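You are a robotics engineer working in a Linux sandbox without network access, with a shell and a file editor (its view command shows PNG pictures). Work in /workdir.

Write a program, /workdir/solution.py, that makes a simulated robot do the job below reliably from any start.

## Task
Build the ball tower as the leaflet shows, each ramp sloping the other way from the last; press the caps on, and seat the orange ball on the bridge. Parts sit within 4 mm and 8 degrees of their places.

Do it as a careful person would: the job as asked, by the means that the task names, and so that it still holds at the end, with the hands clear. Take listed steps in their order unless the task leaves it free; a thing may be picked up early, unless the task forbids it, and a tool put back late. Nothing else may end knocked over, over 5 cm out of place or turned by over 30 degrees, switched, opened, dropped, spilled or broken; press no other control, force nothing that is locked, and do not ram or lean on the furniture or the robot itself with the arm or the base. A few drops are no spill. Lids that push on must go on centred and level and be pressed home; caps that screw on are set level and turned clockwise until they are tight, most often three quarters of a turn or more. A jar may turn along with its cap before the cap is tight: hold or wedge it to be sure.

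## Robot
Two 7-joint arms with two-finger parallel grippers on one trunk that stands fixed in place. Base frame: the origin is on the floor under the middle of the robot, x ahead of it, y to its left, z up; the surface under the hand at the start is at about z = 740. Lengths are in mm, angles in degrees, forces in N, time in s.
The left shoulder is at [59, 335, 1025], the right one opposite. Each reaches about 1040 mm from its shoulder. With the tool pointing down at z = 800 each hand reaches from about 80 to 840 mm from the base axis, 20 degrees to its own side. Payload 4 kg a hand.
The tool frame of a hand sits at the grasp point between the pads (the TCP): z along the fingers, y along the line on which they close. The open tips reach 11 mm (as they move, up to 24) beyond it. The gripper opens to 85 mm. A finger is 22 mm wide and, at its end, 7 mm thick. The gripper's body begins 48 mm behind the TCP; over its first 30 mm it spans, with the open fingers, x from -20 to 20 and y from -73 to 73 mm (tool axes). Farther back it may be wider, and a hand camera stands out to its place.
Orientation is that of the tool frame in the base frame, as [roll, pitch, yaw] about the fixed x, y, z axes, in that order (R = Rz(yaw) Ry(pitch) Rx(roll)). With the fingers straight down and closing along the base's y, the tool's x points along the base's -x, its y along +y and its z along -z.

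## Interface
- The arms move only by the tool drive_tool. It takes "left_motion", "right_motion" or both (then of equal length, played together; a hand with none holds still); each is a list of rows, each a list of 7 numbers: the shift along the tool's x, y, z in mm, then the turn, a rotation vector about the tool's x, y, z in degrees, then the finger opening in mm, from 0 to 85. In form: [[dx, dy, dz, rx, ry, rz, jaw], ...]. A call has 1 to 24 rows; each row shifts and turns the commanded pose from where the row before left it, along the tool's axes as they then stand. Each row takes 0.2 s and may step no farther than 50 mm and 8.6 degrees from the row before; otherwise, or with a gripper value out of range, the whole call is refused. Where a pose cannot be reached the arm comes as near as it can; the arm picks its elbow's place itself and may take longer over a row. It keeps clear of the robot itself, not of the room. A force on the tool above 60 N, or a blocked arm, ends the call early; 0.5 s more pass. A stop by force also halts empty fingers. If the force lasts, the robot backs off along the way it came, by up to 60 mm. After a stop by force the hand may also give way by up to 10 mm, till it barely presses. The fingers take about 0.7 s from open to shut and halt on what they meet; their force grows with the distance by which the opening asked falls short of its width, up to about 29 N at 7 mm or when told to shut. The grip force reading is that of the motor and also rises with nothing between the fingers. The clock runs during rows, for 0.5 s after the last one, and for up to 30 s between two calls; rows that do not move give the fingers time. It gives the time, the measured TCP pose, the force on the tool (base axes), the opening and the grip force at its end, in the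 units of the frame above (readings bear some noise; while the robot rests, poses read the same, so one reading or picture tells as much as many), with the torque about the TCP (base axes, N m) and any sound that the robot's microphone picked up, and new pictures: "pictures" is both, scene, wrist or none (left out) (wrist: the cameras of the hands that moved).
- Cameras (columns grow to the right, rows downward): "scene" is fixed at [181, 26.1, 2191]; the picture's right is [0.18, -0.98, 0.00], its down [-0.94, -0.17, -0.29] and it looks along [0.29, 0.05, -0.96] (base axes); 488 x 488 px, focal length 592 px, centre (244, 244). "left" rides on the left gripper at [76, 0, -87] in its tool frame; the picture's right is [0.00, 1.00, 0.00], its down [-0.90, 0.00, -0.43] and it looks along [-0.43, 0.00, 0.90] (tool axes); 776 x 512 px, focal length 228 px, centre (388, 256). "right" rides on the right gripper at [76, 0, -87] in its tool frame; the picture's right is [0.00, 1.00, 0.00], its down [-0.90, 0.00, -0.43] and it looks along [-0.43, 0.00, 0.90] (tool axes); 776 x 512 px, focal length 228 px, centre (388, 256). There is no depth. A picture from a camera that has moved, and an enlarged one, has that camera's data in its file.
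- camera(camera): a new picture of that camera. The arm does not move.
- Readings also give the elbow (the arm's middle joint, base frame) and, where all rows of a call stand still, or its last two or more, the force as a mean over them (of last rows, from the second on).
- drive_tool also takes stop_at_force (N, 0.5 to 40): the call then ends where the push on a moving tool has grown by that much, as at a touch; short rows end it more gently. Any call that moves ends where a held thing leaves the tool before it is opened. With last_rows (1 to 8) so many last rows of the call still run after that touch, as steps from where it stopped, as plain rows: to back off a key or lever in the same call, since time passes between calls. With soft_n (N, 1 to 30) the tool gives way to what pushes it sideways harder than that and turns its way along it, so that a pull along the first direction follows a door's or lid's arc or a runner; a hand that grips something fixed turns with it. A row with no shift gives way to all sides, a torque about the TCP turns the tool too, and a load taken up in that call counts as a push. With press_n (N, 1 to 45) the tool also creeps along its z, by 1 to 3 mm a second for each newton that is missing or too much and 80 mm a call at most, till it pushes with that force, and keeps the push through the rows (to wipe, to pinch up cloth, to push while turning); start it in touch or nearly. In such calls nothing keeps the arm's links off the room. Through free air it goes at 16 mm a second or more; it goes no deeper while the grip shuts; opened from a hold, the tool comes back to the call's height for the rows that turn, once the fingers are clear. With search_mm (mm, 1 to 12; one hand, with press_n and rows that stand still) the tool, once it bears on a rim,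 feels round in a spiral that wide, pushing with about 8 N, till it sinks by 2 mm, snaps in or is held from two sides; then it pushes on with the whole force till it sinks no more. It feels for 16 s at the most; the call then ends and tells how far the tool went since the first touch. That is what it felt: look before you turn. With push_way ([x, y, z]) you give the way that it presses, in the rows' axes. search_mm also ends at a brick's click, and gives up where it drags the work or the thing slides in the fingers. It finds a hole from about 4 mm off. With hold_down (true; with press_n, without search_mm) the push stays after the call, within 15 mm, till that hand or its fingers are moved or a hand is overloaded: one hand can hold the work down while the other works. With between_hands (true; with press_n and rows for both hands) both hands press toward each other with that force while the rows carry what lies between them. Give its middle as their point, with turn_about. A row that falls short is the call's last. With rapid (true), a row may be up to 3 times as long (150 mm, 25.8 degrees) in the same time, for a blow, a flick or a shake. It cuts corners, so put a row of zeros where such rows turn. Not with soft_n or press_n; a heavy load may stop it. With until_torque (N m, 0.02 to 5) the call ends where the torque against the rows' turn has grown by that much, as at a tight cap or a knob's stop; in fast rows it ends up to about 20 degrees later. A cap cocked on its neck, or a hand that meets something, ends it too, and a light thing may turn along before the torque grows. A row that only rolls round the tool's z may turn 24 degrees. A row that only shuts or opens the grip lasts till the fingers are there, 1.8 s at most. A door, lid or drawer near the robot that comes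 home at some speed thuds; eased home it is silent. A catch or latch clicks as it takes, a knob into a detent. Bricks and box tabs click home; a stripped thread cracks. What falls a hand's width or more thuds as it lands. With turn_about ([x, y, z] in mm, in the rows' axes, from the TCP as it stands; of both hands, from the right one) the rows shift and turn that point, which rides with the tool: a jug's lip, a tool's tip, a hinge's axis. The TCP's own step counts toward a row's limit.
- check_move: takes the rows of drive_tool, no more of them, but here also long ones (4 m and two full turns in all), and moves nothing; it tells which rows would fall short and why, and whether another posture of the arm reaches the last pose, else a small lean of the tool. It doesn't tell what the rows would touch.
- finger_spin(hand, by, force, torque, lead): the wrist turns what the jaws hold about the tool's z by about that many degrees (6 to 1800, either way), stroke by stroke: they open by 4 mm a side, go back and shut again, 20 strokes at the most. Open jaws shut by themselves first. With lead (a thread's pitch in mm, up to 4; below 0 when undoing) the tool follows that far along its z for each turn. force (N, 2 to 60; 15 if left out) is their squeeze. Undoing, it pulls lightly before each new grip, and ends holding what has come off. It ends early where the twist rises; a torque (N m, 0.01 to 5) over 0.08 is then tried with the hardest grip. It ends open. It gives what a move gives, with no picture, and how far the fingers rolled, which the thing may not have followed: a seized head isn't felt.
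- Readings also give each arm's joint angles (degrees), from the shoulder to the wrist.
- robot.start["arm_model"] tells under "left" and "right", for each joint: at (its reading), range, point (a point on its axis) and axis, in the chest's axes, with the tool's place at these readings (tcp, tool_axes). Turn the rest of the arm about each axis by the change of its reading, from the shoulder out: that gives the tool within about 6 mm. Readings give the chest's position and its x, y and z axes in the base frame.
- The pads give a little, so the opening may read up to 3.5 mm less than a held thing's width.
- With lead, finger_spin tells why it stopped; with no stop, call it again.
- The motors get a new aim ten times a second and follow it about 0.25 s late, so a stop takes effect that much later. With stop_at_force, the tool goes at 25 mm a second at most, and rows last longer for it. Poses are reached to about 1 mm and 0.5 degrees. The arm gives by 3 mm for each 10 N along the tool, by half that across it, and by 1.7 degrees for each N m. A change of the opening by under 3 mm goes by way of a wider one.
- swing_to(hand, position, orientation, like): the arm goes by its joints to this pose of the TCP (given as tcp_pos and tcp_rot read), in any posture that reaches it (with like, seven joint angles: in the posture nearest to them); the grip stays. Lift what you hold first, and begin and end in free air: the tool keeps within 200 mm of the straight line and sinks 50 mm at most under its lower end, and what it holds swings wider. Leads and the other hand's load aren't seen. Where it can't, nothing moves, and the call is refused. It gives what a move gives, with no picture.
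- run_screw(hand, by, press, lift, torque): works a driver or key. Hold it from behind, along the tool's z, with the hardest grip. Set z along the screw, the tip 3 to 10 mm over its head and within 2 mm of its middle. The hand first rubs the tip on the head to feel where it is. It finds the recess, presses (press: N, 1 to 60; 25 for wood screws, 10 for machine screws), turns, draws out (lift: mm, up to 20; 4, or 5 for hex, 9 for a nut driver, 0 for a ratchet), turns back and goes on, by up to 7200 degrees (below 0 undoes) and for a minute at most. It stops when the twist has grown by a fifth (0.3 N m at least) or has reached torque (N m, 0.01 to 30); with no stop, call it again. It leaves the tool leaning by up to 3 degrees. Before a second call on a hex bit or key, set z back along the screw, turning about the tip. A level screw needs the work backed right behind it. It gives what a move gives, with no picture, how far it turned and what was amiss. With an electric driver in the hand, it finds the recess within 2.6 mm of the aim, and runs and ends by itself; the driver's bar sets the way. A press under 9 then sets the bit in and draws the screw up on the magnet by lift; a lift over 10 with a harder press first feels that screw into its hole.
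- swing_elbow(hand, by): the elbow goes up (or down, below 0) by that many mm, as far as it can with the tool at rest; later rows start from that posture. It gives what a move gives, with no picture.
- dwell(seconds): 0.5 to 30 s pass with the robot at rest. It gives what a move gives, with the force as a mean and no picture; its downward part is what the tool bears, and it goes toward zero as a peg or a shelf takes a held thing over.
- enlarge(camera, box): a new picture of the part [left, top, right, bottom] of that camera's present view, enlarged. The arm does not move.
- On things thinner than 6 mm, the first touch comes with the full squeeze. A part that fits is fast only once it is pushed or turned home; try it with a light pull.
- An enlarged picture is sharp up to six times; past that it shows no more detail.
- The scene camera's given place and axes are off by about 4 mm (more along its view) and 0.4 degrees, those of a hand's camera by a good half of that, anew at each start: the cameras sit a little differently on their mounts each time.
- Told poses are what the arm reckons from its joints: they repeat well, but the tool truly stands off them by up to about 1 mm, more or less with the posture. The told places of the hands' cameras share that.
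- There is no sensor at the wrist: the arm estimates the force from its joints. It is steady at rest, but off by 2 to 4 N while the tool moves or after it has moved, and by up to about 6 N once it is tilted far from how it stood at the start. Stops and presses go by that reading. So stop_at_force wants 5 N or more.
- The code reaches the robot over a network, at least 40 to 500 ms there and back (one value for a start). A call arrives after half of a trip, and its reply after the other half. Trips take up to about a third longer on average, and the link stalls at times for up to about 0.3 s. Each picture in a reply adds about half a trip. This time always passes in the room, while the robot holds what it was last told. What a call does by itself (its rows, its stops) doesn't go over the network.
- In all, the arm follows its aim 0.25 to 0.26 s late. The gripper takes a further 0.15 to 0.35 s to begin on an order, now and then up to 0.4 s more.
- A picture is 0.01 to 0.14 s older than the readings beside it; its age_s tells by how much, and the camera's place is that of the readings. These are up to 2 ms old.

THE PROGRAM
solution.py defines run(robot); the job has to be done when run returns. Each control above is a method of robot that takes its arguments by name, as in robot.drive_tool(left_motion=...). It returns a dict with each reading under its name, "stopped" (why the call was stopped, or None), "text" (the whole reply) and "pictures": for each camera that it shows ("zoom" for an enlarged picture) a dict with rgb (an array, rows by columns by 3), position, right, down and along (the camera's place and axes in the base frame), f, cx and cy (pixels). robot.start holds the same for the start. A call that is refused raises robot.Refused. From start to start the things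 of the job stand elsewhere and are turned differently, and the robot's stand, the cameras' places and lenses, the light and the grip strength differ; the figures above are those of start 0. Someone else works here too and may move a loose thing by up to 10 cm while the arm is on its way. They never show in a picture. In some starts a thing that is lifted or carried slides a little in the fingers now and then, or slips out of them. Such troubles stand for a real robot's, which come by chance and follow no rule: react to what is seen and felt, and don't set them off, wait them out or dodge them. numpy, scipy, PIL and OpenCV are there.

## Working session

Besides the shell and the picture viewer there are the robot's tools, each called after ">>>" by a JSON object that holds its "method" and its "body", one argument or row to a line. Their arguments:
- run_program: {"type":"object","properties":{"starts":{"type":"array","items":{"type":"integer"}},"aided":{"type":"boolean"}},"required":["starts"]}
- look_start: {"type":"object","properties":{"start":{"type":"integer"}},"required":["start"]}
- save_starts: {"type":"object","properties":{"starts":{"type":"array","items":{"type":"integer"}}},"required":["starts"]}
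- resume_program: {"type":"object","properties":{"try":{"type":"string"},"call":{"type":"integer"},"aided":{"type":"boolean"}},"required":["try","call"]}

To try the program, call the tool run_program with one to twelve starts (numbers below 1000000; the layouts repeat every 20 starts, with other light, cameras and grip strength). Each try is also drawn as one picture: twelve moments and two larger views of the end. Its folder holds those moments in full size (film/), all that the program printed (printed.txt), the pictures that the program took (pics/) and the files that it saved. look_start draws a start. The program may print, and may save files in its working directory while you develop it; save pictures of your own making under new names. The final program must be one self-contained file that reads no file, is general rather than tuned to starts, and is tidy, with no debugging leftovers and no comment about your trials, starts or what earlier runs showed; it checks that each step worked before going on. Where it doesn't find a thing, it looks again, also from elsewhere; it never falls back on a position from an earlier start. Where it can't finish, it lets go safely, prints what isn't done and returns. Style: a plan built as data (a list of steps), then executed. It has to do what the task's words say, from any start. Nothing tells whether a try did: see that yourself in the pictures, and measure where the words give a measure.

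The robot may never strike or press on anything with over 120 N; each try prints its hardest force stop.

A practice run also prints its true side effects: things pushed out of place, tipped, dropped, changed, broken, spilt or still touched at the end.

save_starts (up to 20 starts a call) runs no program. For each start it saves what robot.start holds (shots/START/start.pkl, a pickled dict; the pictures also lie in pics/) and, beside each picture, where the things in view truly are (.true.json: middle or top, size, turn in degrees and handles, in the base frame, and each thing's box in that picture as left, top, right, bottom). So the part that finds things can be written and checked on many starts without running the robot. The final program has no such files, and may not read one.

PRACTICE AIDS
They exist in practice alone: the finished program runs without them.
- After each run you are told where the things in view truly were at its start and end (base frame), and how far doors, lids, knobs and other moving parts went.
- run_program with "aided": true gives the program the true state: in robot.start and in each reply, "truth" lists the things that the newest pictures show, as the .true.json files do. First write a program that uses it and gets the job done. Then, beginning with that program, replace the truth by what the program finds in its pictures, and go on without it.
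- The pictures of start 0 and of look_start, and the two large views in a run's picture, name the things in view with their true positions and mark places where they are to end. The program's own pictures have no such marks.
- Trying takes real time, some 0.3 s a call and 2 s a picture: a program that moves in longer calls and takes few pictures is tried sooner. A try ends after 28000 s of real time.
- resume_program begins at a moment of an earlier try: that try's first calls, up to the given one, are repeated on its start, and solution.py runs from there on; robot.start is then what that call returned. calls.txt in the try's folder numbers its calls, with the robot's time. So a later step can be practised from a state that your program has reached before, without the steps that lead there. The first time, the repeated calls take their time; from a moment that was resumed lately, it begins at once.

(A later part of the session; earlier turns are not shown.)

```bash
cd /workdir && cat src/40_fit.py src/50_find.py
```

```text
# ---------------------------------------------------------------- pictures and edge fitting

WHOLE_VIEW, WIDE_VIEW = (172, 8, 604, 293), (150, 8, 626, 322)
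DIRECTIONS = 12


class Picture:
    """One picture of a hand camera, with the gripper masked out.

    Its tint is the logarithm of red and of blue over green, less that of the table.
    """

    def __init__(self, data, mount, opening, table_tint=(0, 0)):
        axes = Rotation.from_matrix(np.transpose([data["right"], data["down"], data["along"]])).as_matrix()
        self.tool = pose(data["position"], axes) @ inverse(MOUNT)
        self.camera = self.tool @ mount
        self.focal, self.centre = data["f"], np.array([data["cx"], data["cy"]]) - 0.5
        self.rgb = np.asarray(data["rgb"])[..., :3]
        self.size = np.array(self.rgb.shape[1::-1])
        self.logs = np.log(cv2.GaussianBlur(self.rgb.astype(np.float32), (0, 0), 0.8) + 8)
        self.tint = self.logs[..., [0, 2]] - self.logs[..., [1]] - np.float32(table_tint)
        fingers = self.silhouette([apply(self.tool, solid) for solid in finger_solids(opening)])
        self.clear = ~grown(fingers, self.focal / 130)

    def project(self, points):
        """The pixels of points, and the pixels per mm there (0 behind the camera)."""
        local = apply(inverse(self.camera), points)
        scale = self.focal / local[..., 2].clip(5)
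        return self.centre + local[..., :2] * scale[..., None], scale * (local[..., 2] > 5)

    def on_level(self, pixels, z):
        """Where the rays through pixels meet a level plane."""
        slopes = (np.asarray(pixels, float) - self.centre) / self.focal
        rays = np.concatenate([slopes, np.ones_like(slopes[..., :1])], -1) @ self.camera[:3, :3].T
        return self.camera[:3, 3] + rays * (z - self.camera[2, 3]) / rays[..., 2:].clip(max=-0.05)

    def shows(self, points):
        pixels, scale = self.project(points)
        inside = (scale > 0) & np.all((pixels > 3) & (pixels < self.size - 4), axis=-1)
        column, row = np.moveaxis(np.rint(pixels).clip(0, self.size - 1).astype(int), -1, 0)
        return inside & self.clear[row, column]

    def sample(self, image, grid):
        return cv2.remap(image, np.float32(self.project(grid)[0]), None, cv2.INTER_LINEAR)

    def silhouette(self, solids):
        mask = np.zeros(self.rgb.shape[:2], np.uint8)
        for solid in solids:
            cv2.fillConvexPoly(mask, cv2.convexHull(np.int32(self.project(solid)[0].clip(-3e4, 3e4))), 1)
        return mask > 0

    @cached_property
    def channels(self):
        """Brightness and colour, weighted so that a change of colour counts for more than a shadow."""
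        brightness = self.logs.mean(2, keepdims=True)
        return np.dstack([brightness, 1.3 * (self.logs - brightness)])

    @cached_property
    def gradients(self):
        """The strength and the direction of the change at each pixel."""
        dx, dy = (cv2.Sobel(self.channels, cv2.CV_32F, *order, scale=1 / 8) for order in ((1, 0), (0, 1)))
        xx, yy, xy = ((a * b).sum(2) for a, b in ((dx, dx), (dy, dy), (dx, dy)))
        return np.sqrt((xx + yy + np.hypot(xx - yy, 2 * xy)) / 2), np.arctan2(2 * xy, xx - yy) / 2

    @cached_property
    def grain(self):
        return float(np.median(self.gradients[0][self.clear])) + 0.002

    @cached_property
    def edge_distance(self):
        """For each direction, how far each pixel is from an edge that runs that way."""
        strength, angle = self.gradients
        rows, columns = np.indices(strength.shape, np.float32)
        ridge = strength > 2.5 * self.grain
        for sign in (-1, 1):
            ridge &= strength >= cv2.remap(strength, columns + sign * np.cos(angle), rows + sign * np.sin(angle),
                                           cv2.INTER_LINEAR)
        maps = []
        for direction in np.arange(DIRECTIONS) * np.pi / DIRECTIONS:
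            edges = ridge & (np.abs(np.sin(angle - direction)) < 0.3)
            maps.append(cv2.distanceTransform(np.uint8(~edges), cv2.DIST_L2, 3).clip(max=60) * 4)
        return np.uint8(maps)


def grown(mask, pixels):
    return cv2.distanceTransform(np.uint8(~mask), cv2.DIST_L2, 3) <= pixels


class Outline:
    """The edges of some parts as one picture should show them."""

    def __init__(self, picture, parts, others):
        self.picture = picture
        eye = picture.camera[:3, 3]
        points, tangents = [], []
        for part in parts:
            along, way = part.kind.shape.edges(apply(inverse(part.pose), eye))
            points.append(apply(part.pose, along))
            tangents.append(way @ part.pose[:3, :3].T)
        points, tangents = np.vstack(points), np.vstack(tangents)
        seen = picture.shows(points)
        for part in [*parts, *others]:
            rays = points - eye
            behind = seen & (norm(np.cross(rays, part.middle - eye)) < part.kind.radius * norm(rays))
            back = inverse(part.pose)
            seen[behind] = ~part.kind.shape.hides(apply(back, points[behind]), apply(back, eye))
        self.points = points[seen]
        self.pixels, self.scale = picture.project(self.points)
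        along = picture.project(self.points + 0.1 * tangents[seen])[0] - self.pixels
        self.along = along / norm(along).clip(1e-9)[:, None]
        self.normals = self.along[:, ::-1] * (1, -1)
        self.directions = np.rint(np.arctan2(*self.normals.T[::-1]) * DIRECTIONS / np.pi).astype(int) % DIRECTIONS

    def rates(self, frame):
        """How the pixels move as the parts are shifted and turned along each axis of a frame."""
        back = inverse(frame)
        return np.stack([self.picture.project(apply(frame @ nudge(0.01 * unit) @ back, self.points))[0] - self.pixels
                         for unit in np.eye(6)]) / 0.01

    def gaps(self, pixels):
        """How many pixels each point is from an edge of its own direction."""
        places = np.rint(pixels).clip(0, self.picture.size - 1).astype(int)
        return self.picture.edge_distance[self.directions, places[..., 1], places[..., 0]] / 4

    def offsets(self, reach):
        """How many pixels along its normal each point's edge lies, and how far that can be trusted."""
        steps = np.arange(-reach - 1, reach + 1.1, 0.5)
        lines = self.pixels[:, None] + steps[:, None] * self.normals[:, None]
        profiles = sum(cv2.remap(self.picture.channels, np.float32(lines + aside * self.along[:, None]), None,
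                                 cv2.INTER_LINEAR, borderMode=cv2.BORDER_REPLICATE) for aside in range(-2, 3)) / 5
        strength = norm(profiles[:, 2:] - profiles[:, :-2])
        before, here, after = strength[:, :-2], strength[:, 1:-1], strength[:, 2:]
        trust = (here / self.picture.grain - 1.2).clip(0, 5) / 5 * ((here >= before) & (here > after))
        best = np.arange(len(here)), (trust * np.exp(-(steps[2:-2] / reach) ** 2)).argmax(1)
        bend = (before - 2 * here + after)[best].clip(max=-1e-9)
        return steps[2:-2][best[1]] + (0.25 * (before - after)[best] / bend).clip(-0.5, 0.5), trust[best]


def outlines(pictures, parts, others):
    return [outline for outline in (Outline(picture, parts, others) for picture in pictures) if len(outline.points) > 9]


def match(pictures, parts, others=()):
    """The share of the parts' edges that the pictures show where they should be."""
    hits = [view.gaps(view.pixels) < (0.4 * view.scale).clip(1.5) for view in outlines(pictures, parts, others)]
    return sum(map(np.sum, hits)) / max(sum(map(len, hits)), 25)


def search(views, frame, spread):
    """The shift and turn, within a spread, that lays outlines best on their pictures' edges."""
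    random = np.random.default_rng(0)
    rates = [view.rates(frame) for view in views]
    reach = max(np.sqrt(np.mean((rate * spread[:, None, None]) ** 2) * 12) for rate in rates)
    steps, scatter = random.uniform(-1, 1, (1500, 6)) * spread, spread / 6
    steps[0] = 0
    for tolerance in np.geomspace(max(reach / 5, 2.0), 1.5, 5):
        hits = [1 / (1 + (view.gaps(view.pixels + np.tensordot(steps, rate, 1)) / tolerance) ** 2)
                for view, rate in zip(views, rates)]
        scores = np.hstack(hits).mean(1) - 0.01 * norm(steps / spread.clip(1e-6)) ** 2
        best = steps[np.argsort(-scores)[:20]]
        steps = np.vstack([best, np.repeat(best, 25, 0) + random.normal(size=(500, 6)) * scatter])
        scatter = scatter / 2
    return best[0]


def robust_step(rates, offsets, trust, spread, so_far):
    """A least-squares step that ignores stray edges and keeps to about the spread."""
    step = np.zeros(len(spread))
    for tolerance in (2.0, 1.4, 1.0, 0.8, 0.7, 0.7):
        weights = trust / (1 + ((offsets - rates @ step) / tolerance) ** 2) ** 2 / 1.5 ** 2
        stiffness = (2 / spread.clip(1e-3)) ** 2
        step = np.linalg.solve(rates.T * weights @ rates + np.diag(stiffness),
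                               rates.T * weights @ offsets - stiffness * so_far)
    return step


def fit(pictures, parts, spread, others=(), frame=None):
    """Copies of the parts, moved as one to where the pictures show them, and how well they match.

    The spread tells how far they may be off along and about the axes of the frame.
    """
    frame = parts[0].pose if frame is None else frame
    spread, total = np.array(spread, float), np.zeros(6)

    def moved():
        return [Part(part.kind, frame @ nudge(total) @ inverse(frame) @ part.pose) for part in parts]

    for reach in (None, 3, 2, 2):
        views = outlines(pictures, moved(), others)
        if not views:
            return moved(), 0.0
        if reach is None:
            total = search(views, frame, spread)
            continue
        rates = np.hstack([(view.rates(frame @ nudge(total)) * view.normals).sum(2) for view in views]).T
        offsets, trust = np.hstack([view.offsets(reach) for view in views])
        total = total + robust_step(rates, offsets, trust, spread, total)
    return moved(), match(pictures, moved(), others)


def calibrated(pictures, base):
    """The camera's true place on the hand, from pictures of the base taken from several sides."""
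    spread = np.array([4, 4, 4, 0.5, 0.5, 0.5, 10, 10, 0.6, 0, 0, 3] + [0.4, 0.4, 0.2] * len(pictures))
    seen = [fit([picture], [base], (7, 7, 4, 0.3, 0.3, 1.5))[0] for picture in pictures]
    views = [Outline(picture, parts, ()) for picture, parts in zip(pictures, seen)]
    found = [view.offsets(2) for view in views]

    def misfit(guess):
        errors = []
        for view, parts, (offsets, trust), wobble in zip(views, seen, found, guess[12:].reshape(-1, 3)):
            view.picture.camera = shift(*wobble) @ view.picture.tool @ MOUNT @ nudge(guess[:6])
            points = apply(base.pose @ nudge(guess[6:12]) @ inverse(parts[0].pose), view.points)
            moved = ((view.picture.project(points)[0] - view.pixels) * view.normals).sum(1)
            errors.append((moved - offsets) * np.sqrt(trust))
        return np.concatenate(errors + [2 * guess / spread.clip(1e-3)])

    result = least_squares(misfit, np.zeros(len(spread)), loss="soft_l1", x_scale=spread.clip(1e-3))
    return MOUNT @ nudge(result.x[:6]), base.pose @ nudge(result.x[6:12]), float(np.median(np.abs(result.fun)))


# ---------------------------------------------------------------- finding things on the table

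def level_grid(xs, ys, z=TABLE):
    return corners(xs, ys, [z]).reshape(len(xs), len(ys), 3)


def table_tint(picture):
    """The colour of the table in a picture of the hand's start pose."""
    grid = level_grid(np.arange(330, 750, 8), np.arange(-350, 480, 8))
    tints = picture.sample(picture.tint, grid)[picture.shows(grid)]
    return np.median(tints[tints[:, 0] < np.percentile(tints[:, 0], 60)], axis=0)


def greyness(tint):
    """From 0 for the table and the wood on it to 1 for walls and paper."""
    return (np.minimum(tint[..., 0], tint[..., 1] + 0.1) / 0.1).clip(0, 1)


def table_end(picture, grid):
    """The point at which the table ends along the second axis of a grid."""
    seen = picture.shows(grid)
    profile = ((picture.sample(greyness(picture.tint), grid) - 0.5) * seen).sum(0) / seen.sum(0).clip(1)
    return grid[0, np.argmin(np.cumsum(profile))]


def find_table(left_picture, right_picture):
    """The table's far x, right y and left y."""
    xs, ys = np.arange(260, 700, 8), np.arange(250, 1000, 4)
    left = table_end(left_picture, level_grid(xs, ys))[1]
    right = table_end(right_picture, level_grid(xs, -ys))[1]
    far = table_end(right_picture, level_grid(np.arange(700, 1200, 4), right + np.arange(30, 300, 8)).swapaxes(0, 1))[0]
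    return far, right, left


CELL = 3.0
COLOURS = {
    "wood": lambda red, blue: (red > 0.13) & (blue < 0.2),
    "brown": lambda red, blue: (red > 0.37) & (red < 0.56) & (blue > -0.34) & (blue < -0.05),
    "paper": lambda red, blue: red > 0.07,
    "blue": lambda red, blue: (red < 0.05) & (blue > 0.22),
    "purple": lambda red, blue: (red > 0.15) & (blue > 0.33),
    "red": lambda red, blue: (red > 0.5) & (red + 2 * blue > 0.45) & (blue < 0.3),
    "yellow": lambda red, blue: (blue < -0.3) & (blue < -1.5 * red),
    "orange": lambda red, blue: (red > 0.52) & (blue < -0.4),
}


def coloured(picture, colour):
    return COLOURS[colour](picture.tint[..., 0], picture.tint[..., 1])


def solids_of(parts):
    return [apply(part.pose, solid) for part in parts for solid in part.kind.shape.solids]


def plan_view(pictures, grid, colour, solids):
    """For each cell of a level grid, the share of the pictures that show a colour there, outside some solids."""
    votes = seen = 0
    for picture in pictures:
        unexplained = np.float32(~grown(picture.silhouette(solids), 2))
        weight = picture.shows(grid) * picture.sample(unexplained, grid)
        votes, seen = votes + weight * picture.sample(np.float32(coloured(picture, colour)), grid), seen + weight
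    return votes / np.maximum(seen, 1)


@cache
def stencil(kind, yaw):
    """A filter that answers to a part's footprint and against the ground right around it."""
    part, half = Part(kind, turn("z", yaw)), int(kind.radius / CELL) + 6
    inside = np.zeros((2 * half + 1,) * 2, np.uint8)
    for solid in solids_of([part]):
        cells = (solid - part.middle)[:, 1::-1] / CELL + half
        cv2.fillConvexPoly(inside, cv2.convexHull(np.int32(np.rint(cells))), 1)
    around = grown(inside > 0, 4) & (inside == 0)
    return np.float32(inside / inside.sum() - 0.7 * around / around.sum())


def guesses(view, grid, kind, count):
    """How like a kind of part a plan view looks, where, and at which turn, for the best few places."""
    best, yaws = np.full(view.shape, -1, np.float32), np.zeros(view.shape)
    for yaw in [0] if kind.round else range(-30, 31, 3) if kind is LEAFLET else range(0, 360, 3):
        score = cv2.filter2D(view, -1, stencil(kind, yaw), borderType=cv2.BORDER_REPLICATE)
        yaws[score > best] = yaw
        best = np.maximum(best, score)
    peaks = np.argwhere((best == ndimage.maximum_filter(best, 9)) & (best > 0.15))
    return [(best[cell], grid[cell], yaws[cell]) for cell in sorted(map(tuple, peaks), key=lambda cell: -best[cell])[:count]]


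def refit(pictures, part, reach, others=()):
    """The part where the pictures show it, within some reach of where it is thought, and how well it matches."""
    twist = min(np.degrees(reach / part.kind.radius), 15)
    if lean_of(part.pose) < 0.5 and abs(part.pose[2, 3] - TABLE) < 2.5:
        spread = (reach, reach, 1, 0, 0, 0 if part.kind.round else twist)
    elif part.kind.round:
        spread = (reach, reach, reach, 0, twist * (part.kind is not BALL), twist * part.fallen)
    else:
        spread = (reach, reach, reach, min(2 * reach, 20), twist, twist)
    (found,), score = fit(pictures, [part], spread, others, upright(*part.middle, part.heading))
    return found, score


def best_fit(pictures, parts, reach, others):
    return max((refit(pictures, part, reach, others) for part in parts), key=lambda result: result[1])


def flat_or_propped(pictures, part, score, others):
    """A wooden part that matches poorly as it lies flat may have one end up on something."""
    if score < 0.86 and part.kind.waist and not part.astray:
        slope = np.degrees(9 / part.kind.radius)
        guesses = [Part(part.kind, raised(part.pose, 9) @ turn("y", pitch)) for pitch in (-slope, slope)]
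        propped, better = refit(pictures, best_fit(pictures, guesses, 8, others)[0], 3, others)
        trace('  propped?', part.kind.name, '%.2f %.2f %.1f %.1f' % (score, better, lean_of(propped.pose), propped.pose[2, 3]))
        if better > score + 0.04 and propped.pose[2, 3] > TABLE + 3 and abs(propped.pose[2, 0]) * part.kind.radius > 4.5:
            return propped, better
    return part, score


def is_same(a, b):
    return a.kind is b.kind and norm(a.middle - b.middle) < 12


def overlap(a, b):
    """Whether two parts would share the same room."""
    def depth(one, other):
        points = np.vstack([other.skin, other.middle])
        return -Obstacles([(one.pose, box) for box in one.kind.bulk]).gaps(np.c_[points, np.zeros(len(points))]).min()

    return max(depth(a, b), depth(b, a)) > 4


def resting(kind, rotation, place, level=TABLE):
    """A part that is turned so, with its middle over a place and its lowest point on a level."""
    part = Part(kind, rotation)
    return Part(kind, shift(*place[:2] - part.middle[:2], level - apply(rotation, kind.shape.vertices)[:, 2].min()) @ rotation)


def find(pictures, ground, kind, count, known, least):
    """Up to so many parts of a kind that stand upright on the table among the known ones, surest first."""
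    grid = ground + UP * (0 if kind is LEAFLET else kind.middle[2])
    found, chosen = [], []
    for likeness, place, yaw in guesses(plan_view(pictures, grid, kind.colour, solids_of(known)), grid, kind, count + 3):
        if sum(rank > 0.9 + 0.5 * likeness for rank, _ in found) >= count:
            break
        part, score = best_fit(pictures, [resting(kind, turn("z", yaw + twin), place) for twin in kind.twins], 7, known)
        if score > least - 0.1:
            part, score = flat_or_propped(pictures, part, score, known)
        trace('  find', kind.name, part.pose[:2, 3], round(yaw_of(part.pose)), 'like %.2f match %.2f' % (likeness, score))
        if score > least:
            found.append((score + 0.5 * likeness, part))
    for _, part in sorted(found, key=lambda entry: -entry[0]):
        if len(chosen) < count and not any(overlap(part, other) for other in chosen + known):
            chosen.append(part)
    return chosen


def hints(pictures, ground, kind, known):
    """Places and turns at which a part of a kind may have come to lie, on the table or on the tower, best first."""
    base = next(part for part in known if part.kind is BASE)
    near = norm(ground - base.middle) < 150 + kind.radius
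    over_base = ground[near.any(1)][:, near.any(0)]
    top = max(part.skin[:, 2].max() for part in known if part.kind is not LEAFLET) - TABLE
    if kind.round:
        alike = solids_of(part for part in known if part.kind in (kind, LEAFLET, RING))
        searches = [(ground + 11 * UP, kind.colour, alike)]
        searches += [(over_base + z * UP, kind.colour, alike) for z in np.arange(31, top + 15, 10)]
    else:
        sides = [corners(xs, ys, (0, 20)) for end in (-1, 1)
                 for xs, ys in (((-145, 145), [77 * end]), ([145 * end], (-77, 77)))]
        but_base_top = solids_of(part for part in known if part is not base)
        but_base_top += [apply(base.pose, solid) for solid in sides + BASE.shape.solids[1:]]
        searches = [(ground + 15 * UP, "wood", solids_of(known))]
        searches += [(over_base + z * UP, "brown", but_base_top) for z in np.arange(35, top + 25, 15)]
    found = []
    for grid, colour, solids in searches:
        view = np.pad(plan_view(pictures, grid, colour, solids)[4:-4, 4:-4], 4)
        found += guesses(view, grid, kind, 3)
    chosen = []
    for likeness, place, yaw in sorted(found, key=lambda guess: -guess[0]):
        if likeness > 0.25 and all(norm((place - other)[:2]) > max(25, kind.radius / 2) for other, _ in chosen):
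            trace('  hint', kind.name, place, yaw, '%.2f' % likeness)
            chosen.append((place, yaw))
    return chosen


def agreement(pictures, part, others):
    """The share and the length of a part's edges that pictures show, if their cameras may each stand a little off."""
    views = outlines(pictures, [part], others)
    hits = sum(len(view.points) * fit([view.picture], [part], (1.2, 1.2, 1.2, 0, 0, 0), others)[1] for view in views)
    return hits / max(sum(len(view.points) for view in views), 60), hits * part.kind.shape.spacing


def is_possible(part, known):
    """Whether a part is clear of the table and of the known parts."""
    points = apply(part.pose, np.vstack([part.kind.shape.points, part.kind.shape.vertices]))
    depths = [other.kind.shape.depth(apply(inverse(other.pose), points)) for other in known
              if norm(other.middle - part.middle) < other.kind.radius + part.kind.radius]
    return max([TABLE - points[:, 2].min(), *depths]) < 4.5


def recognise(pictures, kind, place, yaw, known):
    """A part near a place that may lie any way round, and how well it matches."""
    def at(rotation, middle):
        return Part(kind, shift(*middle - apply(rotation, kind.middle)) @ rotation)

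    def ranked(parts, reach):
        results = [refit(pictures, part, reach, known) for part in parts]
        return [part for part, score in sorted(results, key=lambda result: -result[1] - is_possible(result[0], known))]

    if kind is BALL:
        turns = [pose()]
    elif kind.round:
        leans = (90, 130, 165) if kind is CAP else (60, 90, 120)
        turns = [pose()] + [turn("z", way) @ turn("y", lean) for lean in leans for way in range(0, 360, 30)]
    else:
        slope = np.degrees(10 / kind.radius)
        turns = [turn("z", yaw + twin) @ turn("y", pitch) @ turn("x", roll)
                 for twin in kind.twins for pitch in (-slope, 1, slope) for roll in range(0, 360, 45)]
    rough = ranked([at(rotation, place) for rotation in turns], 12)[:4]
    best, first = rough[0], pose(rotation=rough[0].pose[:3, :3])
    if kind.round:
        rough += [at(pose(), best.middle)] + [at(first @ turn("x", 180), best.middle)] * (kind is not BALL)
    else:
        rough += [at(first @ turn(axis, 180), best.middle) for axis in "xyz"]
        rough += [Part(kind, part.pose @ shift(x)) for part in rough[:2] for x in (-44, -22, 22, 44)]
    fine = [part for part in ranked(ranked(rough, 12), 4) if is_possible(part, known)]
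    scored = [(part, *agreement(pictures, part, known)) for part in fine]
    for r in scored: trace('     cand', r[0].middle, round(lean_of(r[0].pose)), '%.2f %.0f' % r[1:])
    return max(scored, key=lambda result: result[1] ** 2 * result[2], default=(best, 0.0))[:2]
```

```bash
cd /workdir && cat src/60_arm.py src/70_plan.py src/75_grasp.py
```

```text
# ---------------------------------------------------------------- arms

JOINT_MARGINS = (4, 6, 4, 10, 4, 4, 3)
UPPER_ARM, FOREARM = 420.8, 314.4
EASY_POSTURE = np.array([-35.0, 18, 0, 75, 0, 85, 0])


class Trouble(Exception):
    """Something went otherwise than planned; the step looks again and starts over."""


def aimed(position, yaw, tilt=0.0):
    """A tool pose with the fingers down, the camera toward yaw, and the tips swung that way by tilt."""
    return upright(*position, yaw) @ turn("x", 180) @ turn("y", tilt)


def bearing_of(tool):
    """The tool's yaw, pitch and roll, all zero with the fingers down and the camera ahead."""
    return Rotation.from_matrix(tool[:3, :3] * (1, -1, -1)).as_euler("ZYX", degrees=True)


def between(a, b, stride=45.0, long_way=False):
    """The poses that lead from a to b, one row apart; long_way turns the other way round."""
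    first = bearing_of(a)
    change = wrap(bearing_of(b) - first)
    if long_way:
        change[0] -= np.copysign(360, change[0])
    way = b[:3, 3] - a[:3, 3]
    count = int(max(norm(way) / stride, np.abs(change).sum() / 8.0)) + 1
    shares = np.arange(1, count + 1)[:, None] / count
    rotations = Rotation.from_euler("ZYX", first + shares * change, degrees=True).as_matrix() * (1, -1, -1)
    return [pose(position, rotation) for position, rotation in zip(a[:3, 3] + shares * way, rotations)]


class Arm:
    """One arm: its kinematics, its readings, and the pose that it was last told."""

    def __init__(self, robot, hand):
        self.robot, self.hand = robot, hand
        self.side = 1 if hand == "left" else -1
        model = robot.start["arm_model"][hand]
        chest = pose(robot.start["chest position"], np.transpose(robot.start["chest axes"]))
        self.rest = np.array(model["at"])
        self.limits = np.array(model["range"]) + np.outer(JOINT_MARGINS, (1, -1))
        self.pivots = apply(chest, model["point"])
        self.axes = np.array(model["axis"]) @ chest[:3, :3].T
        self.rest_tool = chest @ pose(model["tcp"], np.transpose(model["tool_axes"]))
        self.shoulder = self.pivots[1]
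        self.snaps = 0
        self.read(robot.start)
        self.aim = self.tool.copy()
        self.jaw = 85.0
        self.mount = MOUNT
        self.table_tint = table_tint(Picture(robot.start["pictures"][hand], MOUNT, self.width))
        self.first_picture = Picture(robot.start["pictures"][hand], MOUNT, self.width, self.table_tint)

    def read(self, reply):
        def value(name):
            return np.array(reply[f"{self.hand}_{name}"], float)

        self.tool = pose(value("tcp_pos"), Rotation.from_euler("xyz", value("tcp_rot"), degrees=True).as_matrix())
        self.joints = value("joint angles")
        self.force = value("contact_force")
        self.width = float(value("grip_width"))
        self.snaps += "snap" in reply["text"]

    @property
    def is_holding(self):
        return self.jaw == 0 and self.width > 6

    @property
    def is_wound_up(self):
        return np.abs(self.joints - EASY_POSTURE).max() > 75

    @property
    def is_wrist_flipped(self):
        return self.joints[5] < 0

    def chain(self, joints):
        """The tool's pose and the joints' pivots and axes at these joint angles."""
        turns = Rotation.from_rotvec(self.axes * (joints - self.rest)[:, None], degrees=True).as_matrix()
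        rotation, offset = np.eye(3), np.zeros(3)
        pivots, axes = np.empty((7, 3)), np.empty((7, 3))
        for i in range(7):
            pivots[i] = rotation @ self.pivots[i] + offset
            axes[i] = rotation @ self.axes[i]
            rotation = rotation @ turns[i]
            offset = pivots[i] - rotation @ self.pivots[i]
        return pose(offset, rotation) @ self.rest_tool, pivots, axes

    def links(self, joints):
        """Shoulder, elbow and wrist at these joint angles."""
        return self.chain(joints)[1][1::2]

    def elbow_up(self, tool):
        """Shoulder, elbow and wrist for a tool pose with the elbow at its highest, or None out of easy reach."""
        wrist = apply(tool, WRIST)
        span = norm(wrist - self.shoulder)
        if not 310 < span < 725 or wrist[0] < 200:
            return None
        way = (wrist - self.shoulder) / span
        lift = UP - way[2] * way
        along = (span ** 2 + UPPER_ARM ** 2 - FOREARM ** 2) / (2 * span)
        return np.array([self.shoulder, self.shoulder + along * way
                         + np.sqrt(UPPER_ARM ** 2 - along ** 2) * lift / norm(lift), wrist])

    def postures(self, joints, path):
        """The joint angles and the shoulder, elbow and wrist along a path, or None if it is out of reach."""
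        result = []
        lowest, highest = np.minimum(self.limits[:, 0], joints - 0.5), np.maximum(self.limits[:, 1], joints + 0.5)
        tool, pivots, axes = self.chain(joints)
        for goal in path:
            for _ in range(5):
                error = np.r_[(goal[:3, 3] - tool[:3, 3]) / 300,
                              Rotation.from_matrix(goal[:3, :3] @ tool[:3, :3].T).as_rotvec()]
                if norm(error) < 0.006:
                    break
                jacobian = np.vstack([np.cross(axes, tool[:3, 3] - pivots).T / 300, axes.T])
                joints = joints + np.degrees(
                    jacobian.T @ np.linalg.solve(jacobian @ jacobian.T + 1e-3 * np.eye(6), error))
                tool, pivots, axes = self.chain(joints)
            else:
                return None
            if np.any(joints < lowest) or np.any(joints > highest):
                return None
            result.append((joints, pivots[1::2]))
        return result

    def drive(self, path, **options):
        """Follows a path and tells why it stopped early, if it did."""
        for first in range(0, len(path), 24):
            poses = [self.aim] + path[first:first + 24]
            rows = [[*map(float, step_of(inverse(a) @ b)), self.jaw] for a, b in zip(poses, poses[1:])]
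            reply = self.robot.drive_tool(**{f"{self.hand}_motion": rows}, **options)
            self.read(reply)
            if reply["stopped"] or "out of reach" in reply["text"]:
                fine = [p for a, b in zip(poses, poses[1:]) for p in between(a, b, 0.25)]
                self.aim = min(fine, key=lambda p: norm(step_of(inverse(p) @ self.tool)))
                if norm(step_of(inverse(self.aim) @ self.tool)) > 2.0:
                    self.aim = self.tool.copy()
                return reply["stopped"] or "out of reach"
            self.aim = poses[-1]
        return None

    def move(self, path):
        """Follows a path through free air."""
        stopped = self.drive(path + path[-1:])
        if stopped:
            raise Trouble(f"the {self.hand} arm stopped: {stopped}")
        lag = step_of(inverse(self.aim) @ self.tool)
        self.aim = self.aim @ nudge(lag * (1.0 if norm(lag) > 2.5 else 0.1))

    def path_through(self, stops, stride):
        return [tool for a, b in zip([self.aim, *stops], stops) for tool in between(a, b, stride)]

    def go(self, *stops):
        self.move(self.path_through(stops, 20))

    def feel(self, *stops, force):
        """Goes slowly through some poses and tells whether something stopped the hand."""
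        return self.drive(self.path_through(stops, 5), stop_at_force=force) is not None

    def press(self, force):
        """Pushes straight down with a force for a second."""
        self.drive([self.aim] * 5, press_n=force, push_way=[float(share) for share in -self.aim[2, :3]])
        self.aim = self.tool.copy()

    def grip(self, jaw):
        self.jaw = float(min(jaw, 85))
        self.drive([self.aim])
        self.drive([self.aim] * 2)

    def raise_elbow(self):
        highest = self.elbow_up(self.tool)
        sag = 0 if highest is None else highest[1, 2] - self.links(self.joints)[1, 2]
        if sag > 15:
            self.read(self.robot.swing_elbow(hand=self.hand, by=float(sag + 10)))

    def swing(self, goal):
        """Goes to a pose in free air by the joints, and so comes into an easy posture."""
        trace('swing', self.hand, self.joints)
        angles = Rotation.from_matrix(goal[:3, :3]).as_euler("xyz", degrees=True)
        self.read(self.robot.swing_to(hand=self.hand, position=goal[:3, 3].tolist(), orientation=angles.tolist(),
                                      like=EASY_POSTURE.tolist()))
        self.aim = self.tool.copy()
        trace('swung', self.hand, self.joints)

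    def box_around(self, points, margin):
        """The part of the camera's view that holds some points and a margin of pixels."""
        local = apply(inverse(self.tool @ self.mount), points)
        whole = self.first_picture
        pixels = whole.centre + whole.focal * local[:, :2] / local[:, 2:].clip(20)
        low, high = (pixels.min(0) - margin).clip(0, (700, 380)), (pixels.max(0) + margin).clip(60, (776, 400))
        size = whole.size * np.max(((high - low) / whole.size).clip(0.2, 0.8))
        corner = ((low + high - size) / 2).clip(0, whole.size - size)
        return np.r_[corner, corner + size]

    def look(self, box):
        reply = self.robot.enlarge(camera=self.hand, box=[int(round(edge)) for edge in box])
        return Picture(reply["pictures"]["zoom"], self.mount, self.width, self.table_tint)


# ---------------------------------------------------------------- keeping clear

class Obstacles:
    """Things to keep clear of, given as (pose, slab) pairs."""

    def __init__(self, placed):
        self.rotations = np.array([where[:3, :3] for where, _ in placed])
        self.centres = np.array([apply(where, box[:3]) for where, box in placed])
        self.sizes = np.array([box[3:] for _, box in placed])

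    def _distances(self, points, which):
        local = np.abs((points - self.centres[which, None]) @ self.rotations[which]) - self.sizes[which, None, :3]
        flat = norm(local[..., :2].clip(0)) + local[..., :2].max(-1).clip(max=0) - self.sizes[which, None, 3]
        return np.hypot(flat.clip(0), local[..., 2].clip(0)) + np.maximum(flat, local[..., 2]).clip(max=0)

    def gaps(self, *groups):
        """The gap from each obstacle to groups of balls, as far as it is under 30 mm."""
        gaps = np.full(len(self.sizes), 30.0)
        for balls in groups:
            middle = balls[:, :3].mean(0)
            reach = (norm(balls[:, :3] - middle) + balls[:, 3]).max()
            near = self._distances(middle, slice(None))[:, 0] < reach + 30
            gaps[near] = np.minimum(gaps[near], (self._distances(balls[:, :3], near) - balls[:, 3]).min(1))
        return gaps


def placed_balls(where, balls):
    return np.c_[apply(where, balls[:, :3]), balls[:, 3]]


def arm_balls(tool, links):
    """The hand and the arm behind it, as groups of balls."""
    shoulder, elbow, wrist = links
    limbs = np.vstack([np.linspace(shoulder, elbow, 7)[2:], np.linspace(elbow, wrist, 7)[1:]])
    return placed_balls(tool, HAND_BALLS), np.c_[limbs, np.full(len(limbs), 55)]


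def load_balls(tool, load):
    """A part whose pose is given in the tool's frame, as a group of balls."""
    return np.c_[apply(tool @ load.pose, load.kind.skin), np.ones(len(load.kind.skin))]


def robot_balls(tool, links, opening, load=None):
    """Fingers, hand, arm and load, as groups of balls."""
    groups = [placed_balls(tool, finger_skin(round(opening))), *arm_balls(tool, links)]
    return groups + [load_balls(tool, load)] if load else groups


class Room:
    """The table with the walls and the furniture around it, and the leaflet on it."""

    def __init__(self, far, right, left):
        self.far, self.right, self.left = far, right, left
        self.middle = (left + right) / 2
        self.ground = level_grid(np.arange(180, far - 15, CELL), np.arange(right + 15, left - 15, CELL))
        self.leaflet = None

    def find_near_edge(self, pictures):
        """Leaves the wooden floor in front of the table out of the ground."""
        self.ground = self.ground[np.argmax(plan_view(pictures, self.ground, "wood", []).mean(1) < 0.15):]

    def obstacles(self, parts, other_arm=()):
        bounds = [slab((-500, 2000), (-2000, 2000), (0, TABLE)),
                  slab((-500, 2000), (self.left - 12, 2000), (0, 2500)),
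                  slab((self.far - 12, 2000), (-2000, 2000), (0, 2500)),
                  slab((620, 2000), (-2000, self.right - 10), (0, TABLE + 280)),
                  slab((-500, 2000), (-2000, self.right), (0, TABLE + 30))]
        bounds += [drum(x, y, (z - radius, z + radius), radius + 25) for x, y, z, radius in other_arm]
        if self.leaflet:
            parts = [*parts, self.leaflet]
        else:
            bounds.append(slab((740, 1100), (self.right, self.left), (TABLE, TABLE + 330)))
        return Obstacles([(pose(), box) for box in bounds] + [(part.pose, box) for part in parts for box in part.kind.bulk])


def pulled_in(arm, tool):
    """The pose, drawn level toward the shoulder as far as the arm's reach asks."""
    way = apply(tool, WRIST) - arm.shoulder
    excess = max(1 - np.sqrt(max(700 ** 2 - way[2] ** 2, 1)) / norm(way[:2]), 0)
    return shift(*-excess * way[:2]) @ tool


def drawn_back(arm, tool):
    way = (apply(tool, WRIST) - arm.shoulder)[:2]
    return shift(*way * (min(410 / norm(way), 1) - 1)) @ tool


def route(arm, start, joints, goal, obstacles, opening, load=None, room=18.0):
    """The lowest clear path between two poses with the joint angles at its end, or None."""
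    def gaps(tool, links=None):
        return obstacles.gaps(*robot_balls(tool, [apply(tool, WRIST)] * 3 if links is None else links, opening, load))

    def is_clear(tool, links=None):
        """Near the route's ends, as much room as they have will do."""
        wanted = [at_end - 1 + 0.1 * max(norm(tool[:3, 3] - end[:3, 3]) - 60, 0) for end, at_end in ends]
        return np.all(gaps(tool, links) >= np.minimum(*wanted).clip(max=room))

    def path_through(stops, long_way=False):
        legs = list(zip(stops, stops[1:]))
        turning = np.argmax([norm(a[:3, :3] - b[:3, :3]).sum() for a, b in legs])
        return [tool for index, (a, b) in enumerate(legs) if not np.allclose(a, b)
                for tool in between(a, b, long_way=long_way and index == turning) + [b]] or stops[-1:]

    def way_up(tool, z):
        """Straight up, or first back along the fingers or toward the shoulder where that is tight."""
        ways = [[tool, first, pulled_in(arm, raised(first, max(z - first[2, 3], 0)))]
                for first in (tool, tool @ shift(z=-100), drawn_back(arm, tool))]
        return next((way for way in ways if all(map(is_clear, path_through(way)))), ways[0])

    def low_carries():
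        """Ways that keep a load just over the loose parts until it nears its goal."""
        lifted = raised(start, max(TABLE + 70 - apply(start, load.skin)[:, 2].min(), 0))
        way = lifted[:3, 3] - goal[:3, 3]
        for share in np.array([130, 190, 250]) / max(norm(way[:2]), 1):
            if way[2] < -40 and share < 0.85:
                near = shift(*share * way[:2]) @ goal
                yield [start, lifted, raised(near, way[2]), near, goal]

    def choices():
        yield from low_carries() if load else ()
        yield [start, goal]
        for z in np.arange(min(max(start[2, 3], goal[2, 3]), 1180), 1190, 40):
            up, down = way_up(start, z), way_up(goal, z)[::-1]
            yield up + down
            yield up + [drawn_back(arm, up[-1]), drawn_back(arm, down[0])] + down

    ends = [(start, gaps(start, arm.links(joints))), (goal, gaps(goal))]
    for path in (path_through(stops, long_way) for stops in choices() for long_way in (False, True)):
        postures = arm.postures(joints, path)
        if postures and all(is_clear(tool, links) for tool, (_, links) in zip(path, postures)):
            return path, postures[-1][0]
    return None


# ---------------------------------------------------------------- choosing a grasp

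TILTS = (0, 15, 30, 45, -15)
LIFT = 50.0


@dataclass
class Station:
    """A pose of the tool at a part or a seat, and how the open fingers get there."""
    cost: float
    tool: np.ndarray
    opening: float
    slanted: bool


@dataclass
class Move:
    """How an arm takes a part and how it sets it down."""
    cost: float
    arm: Arm
    part: Part
    width: float
    start: Station
    end: Station

    def __post_init__(self):
        self.grasp = inverse(self.part.pose) @ self.start.tool  # the tool's pose in the part's frame
        self.goal = self.end.tool @ inverse(self.grasp)         # the part's pose as it is let go

    @property
    def tool(self):
        return self.part.pose @ self.grasp

    @property
    def above(self):
        return above(self.tool, self.start.slanted)


def pinch(width, floor, tilt):
    """The tool's pose for pinching an upright line, with the fingertips' lowest corner at a height."""
    sine, cosine = np.sin(np.radians(tilt)), np.cos(np.radians(tilt))
    corner, tip = np.copysign(11, tilt), fingertip(width)
    ahead = corner * (cosine - max(1 - abs(tilt) / 45, 0)) - tip * sine
    return aimed((ahead, 0, floor + corner * sine + tip * cosine), 0, tilt)


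def upright_grasps(kind, holds, width, tilts, extra=0):
    """Each way to hold a standing part: its cost, the width, and the poses that differ only by a turn."""
    for (rank, (way, x, floor)), tilt in itertools.product(enumerate(holds), tilts):
        cost, tool = extra + rank + abs(tilt) / 15 + (tilt < 0), pinch(width, floor, tilt)
        if kind.round:
            yield cost, width, [turn("z", yaw) @ shift(x) @ tool for yaw in range(0, 360, 15)]
        else:
            yield from ((cost, width, [turn("z", way) @ upright(x, 0, 0, yaw) @ tool]) for yaw in (0, 180))


def fallen_grasps(part):
    """Like upright_grasps, for a part that lies on its side or on its head."""
    def level(height, yaw=0):
        return inverse(part.pose) @ upright(*apply(part.pose, height * UP), part.heading + yaw)

    def round_holds():
        body, low, lying = 2 * kind.bulk[0][2], 2.5 - kind.width / 2, abs(lean_of(part.pose) - 90) < 25
        yield 0, kind.width, level(body / 2 - 2), low, TILTS
        yield 0, kind.width, level(18 if lying else 8), low, (50, 40, -40)
        if lying:
            yield 2, kind.height, level(kind.height / 2, 90), -5, TILTS
        if lying and kind is not CAP:
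            yield 3, body, level(body / 2, 90), 6, TILTS

    def wooden_holds():
        xs, bottoms, tops = np.transpose(kind.waist)
        slope, sine = np.degrees(np.arctan(np.ptp(bottoms + tops) / 2 / np.ptp(xs))), part.pose[2, 1]
        for (rank, x), depth in itertools.product(enumerate(dict.fromkeys(hold[1] for hold in kind.holds)), (10, 6)):
            bottom, top = np.interp(x, xs, bottoms), np.interp(x, xs, tops)
            frame, cost = shift(x, 0, (bottom + top) / 2) @ turn("y", -slope), rank + 2 * (depth < 10)
            if abs(sine) > 0.5:
                yield cost, top - bottom, frame @ turn("x", -np.copysign(90, sine)), kind.width / 2 - depth, TILTS
            elif part.pose[2, 2] < 0:
                yield cost, kind.width, frame @ turn("x", 180), (top - bottom) / 2 - depth, TILTS
        if abs(sine) < 0.9:
            yield 8, kind.width + 3, level(np.mean(tops + bottoms) / 2), -5, TILTS

    kind = part.kind
    for cost, width, frame, floor, tilts in round_holds() if kind.round else wooden_holds():
        for yaw, tilt in itertools.product((0, 180), tilts):
            yield cost + abs(tilt) / 30 + (tilt < 0), width, [frame @ turn("z", yaw) @ pinch(width, floor, tilt)]


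def grasps_of(part, for_tower):
    """A part that only goes to the open table may also be held by an end block or by the pads' edge."""
    kind = part.kind
    yield from fallen_grasps(part) if part.fallen else upright_grasps(kind, kind.holds, kind.width, TILTS)
    if not part.fallen and not for_tower:
        if kind in (RAMP, BRIDGE):
            yield from upright_grasps(kind, [(0, x, 4) for x in (-119, 119)], 23, (*TILTS, -30, -45), 10)
        elif kind.round:
            yield from upright_grasps(kind, [(0, x, kind.holds[0][2]) for x in (-7, 7)], kind.width, (0, 15, -15), 2)


def overlook(tool, height=LIFT):
    """A pose above and behind a grasp, from which the camera sees what the fingers would hold."""
    yaw, pitch, _ = bearing_of(tool)
    return shift(*apply(turn("z", yaw), (-20 + 0.6 * min(pitch, 0), 0, height))) @ tool


def above(tool, slanted):
    """Where the way to a grasp begins: straight over it, or behind it to get under an overhang."""
    return overlook(tool) if slanted else raised(tool, LIFT)


def seat_view(arm, tool, kind, height):
    """A pose near a seat from which the camera sees both the part in the fingers and its seat."""
    if kind.round:
        return overlook(tool, height)
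    aside = tool[:2, 1] * np.sign(tool[:3, 1] @ (arm.shoulder - tool[:3, 3]))
    return shift(*38 * aside, height) @ tool


def strain(arm, tool):
    """How awkward a pose of the tool is for an arm; infinite out of its easy reach."""
    links = arm.elbow_up(tool)
    if links is None or tool[2, 2] > -0.5:
        return np.inf
    shoulder, elbow, wrist = links
    bend = np.degrees(np.arccos(np.clip(tool[:3, 2] @ (wrist - elbow) / FOREARM, -1, 1)))
    twist = wrap(bearing_of(tool)[0] - np.degrees(np.arctan2(*(wrist - shoulder)[1::-1])))
    excess = np.array([(norm(wrist - shoulder) - 650) / 45, (35 - bend) / 12, (bend - 92) / 10, abs(twist) / 110])
    return float(np.sum(excess.clip(0) ** 2))


def station(arm, tool, width, obstacles, slanted):
    """How the open fingers best come to a pose, or None."""
    if strain(arm, tool) > 6:
        return None
    stops = [tool, above(tool, slanted), overlook(tool)]
    cost = max(strain(arm, at) for at in stops)
    hand = -1 if cost > 6 else np.min([obstacles.gaps(*arm_balls(at, arm.elbow_up(at))) for at in stops])
    if hand < 3:
        return None
    way = stops + [shift(*share * (stops[1] - tool)[:3, 3]) @ tool for share in (0.25, 0.5, 0.75)]
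    choices = []
    for opening in np.rint(width + np.array([16, 9, 5])):
        gaps = obstacles.gaps(np.vstack([placed_balls(at, finger_skin(opening)) for at in way]),
                              placed_balls(tool, finger_skin(round(width + 5))))
        if gaps.min() > -1:
            choices.append((np.sum((6 - gaps).clip(0) ** 2 / 9 + 4 * (1.5 - gaps).clip(0)), opening))
        if np.sort(gaps)[1] > 6:
            break
    if not choices:
        return None
    tightness, opening = min(choices)
    return Station(cost + tightness + (max(15 - hand, 0) / 6) ** 2 + slanted, tool, opening, slanted)


def best_stations(arm, tools, width, obstacles, may_slant=False):
    stations = [station(arm, tool, width, obstacles, slanted) for tool in tools for slanted in {False, may_slant}]
    return sorted(filter(None, stations), key=lambda station: station.cost)[:4]


def holds_within_reach(arm, parts, obstacles, for_tower=False):
    """Each way of holding that an arm can use on one of some standing parts of a kind, or on one fallen part."""
    for cost, width, grasps in grasps_of(parts[0], for_tower):
        starts = [(part, start) for part in parts
                  for start in best_stations(arm, [part.pose @ grasp for grasp in grasps], width, obstacles, part.astray)]
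        if starts:
            yield cost, width, grasps[0], starts


def moves(arm, parts, seat, obstacles):
    """The ways for an arm to bring one of some parts to a seat."""
    for cost, width, hold, starts in holds_within_reach(arm, parts, obstacles, seat[2, 3] > TABLE + 18):
        drop = max(TABLE + 2 - apply(seat @ hold, finger_skin(round(width + 6))[:, :3])[:, 2].min(), 0)
        yaws = range(0, 360, 15) if parts[0].kind.round and lean_of(seat) < 30 else [0]
        tools = [upright(*seat[:3, 3] + drop * UP, yaw) @ shift(*-seat[:3, 3]) @ seat @ hold for yaw in yaws]
        for (part, start), end in itertools.product(starts, best_stations(arm, tools, width, obstacles)):
            way = norm(step_of(inverse(start.tool) @ end.tool)[3:])
            yield Move(cost + start.cost + end.cost + drop + way / 200, arm, part, width, start, end)
```

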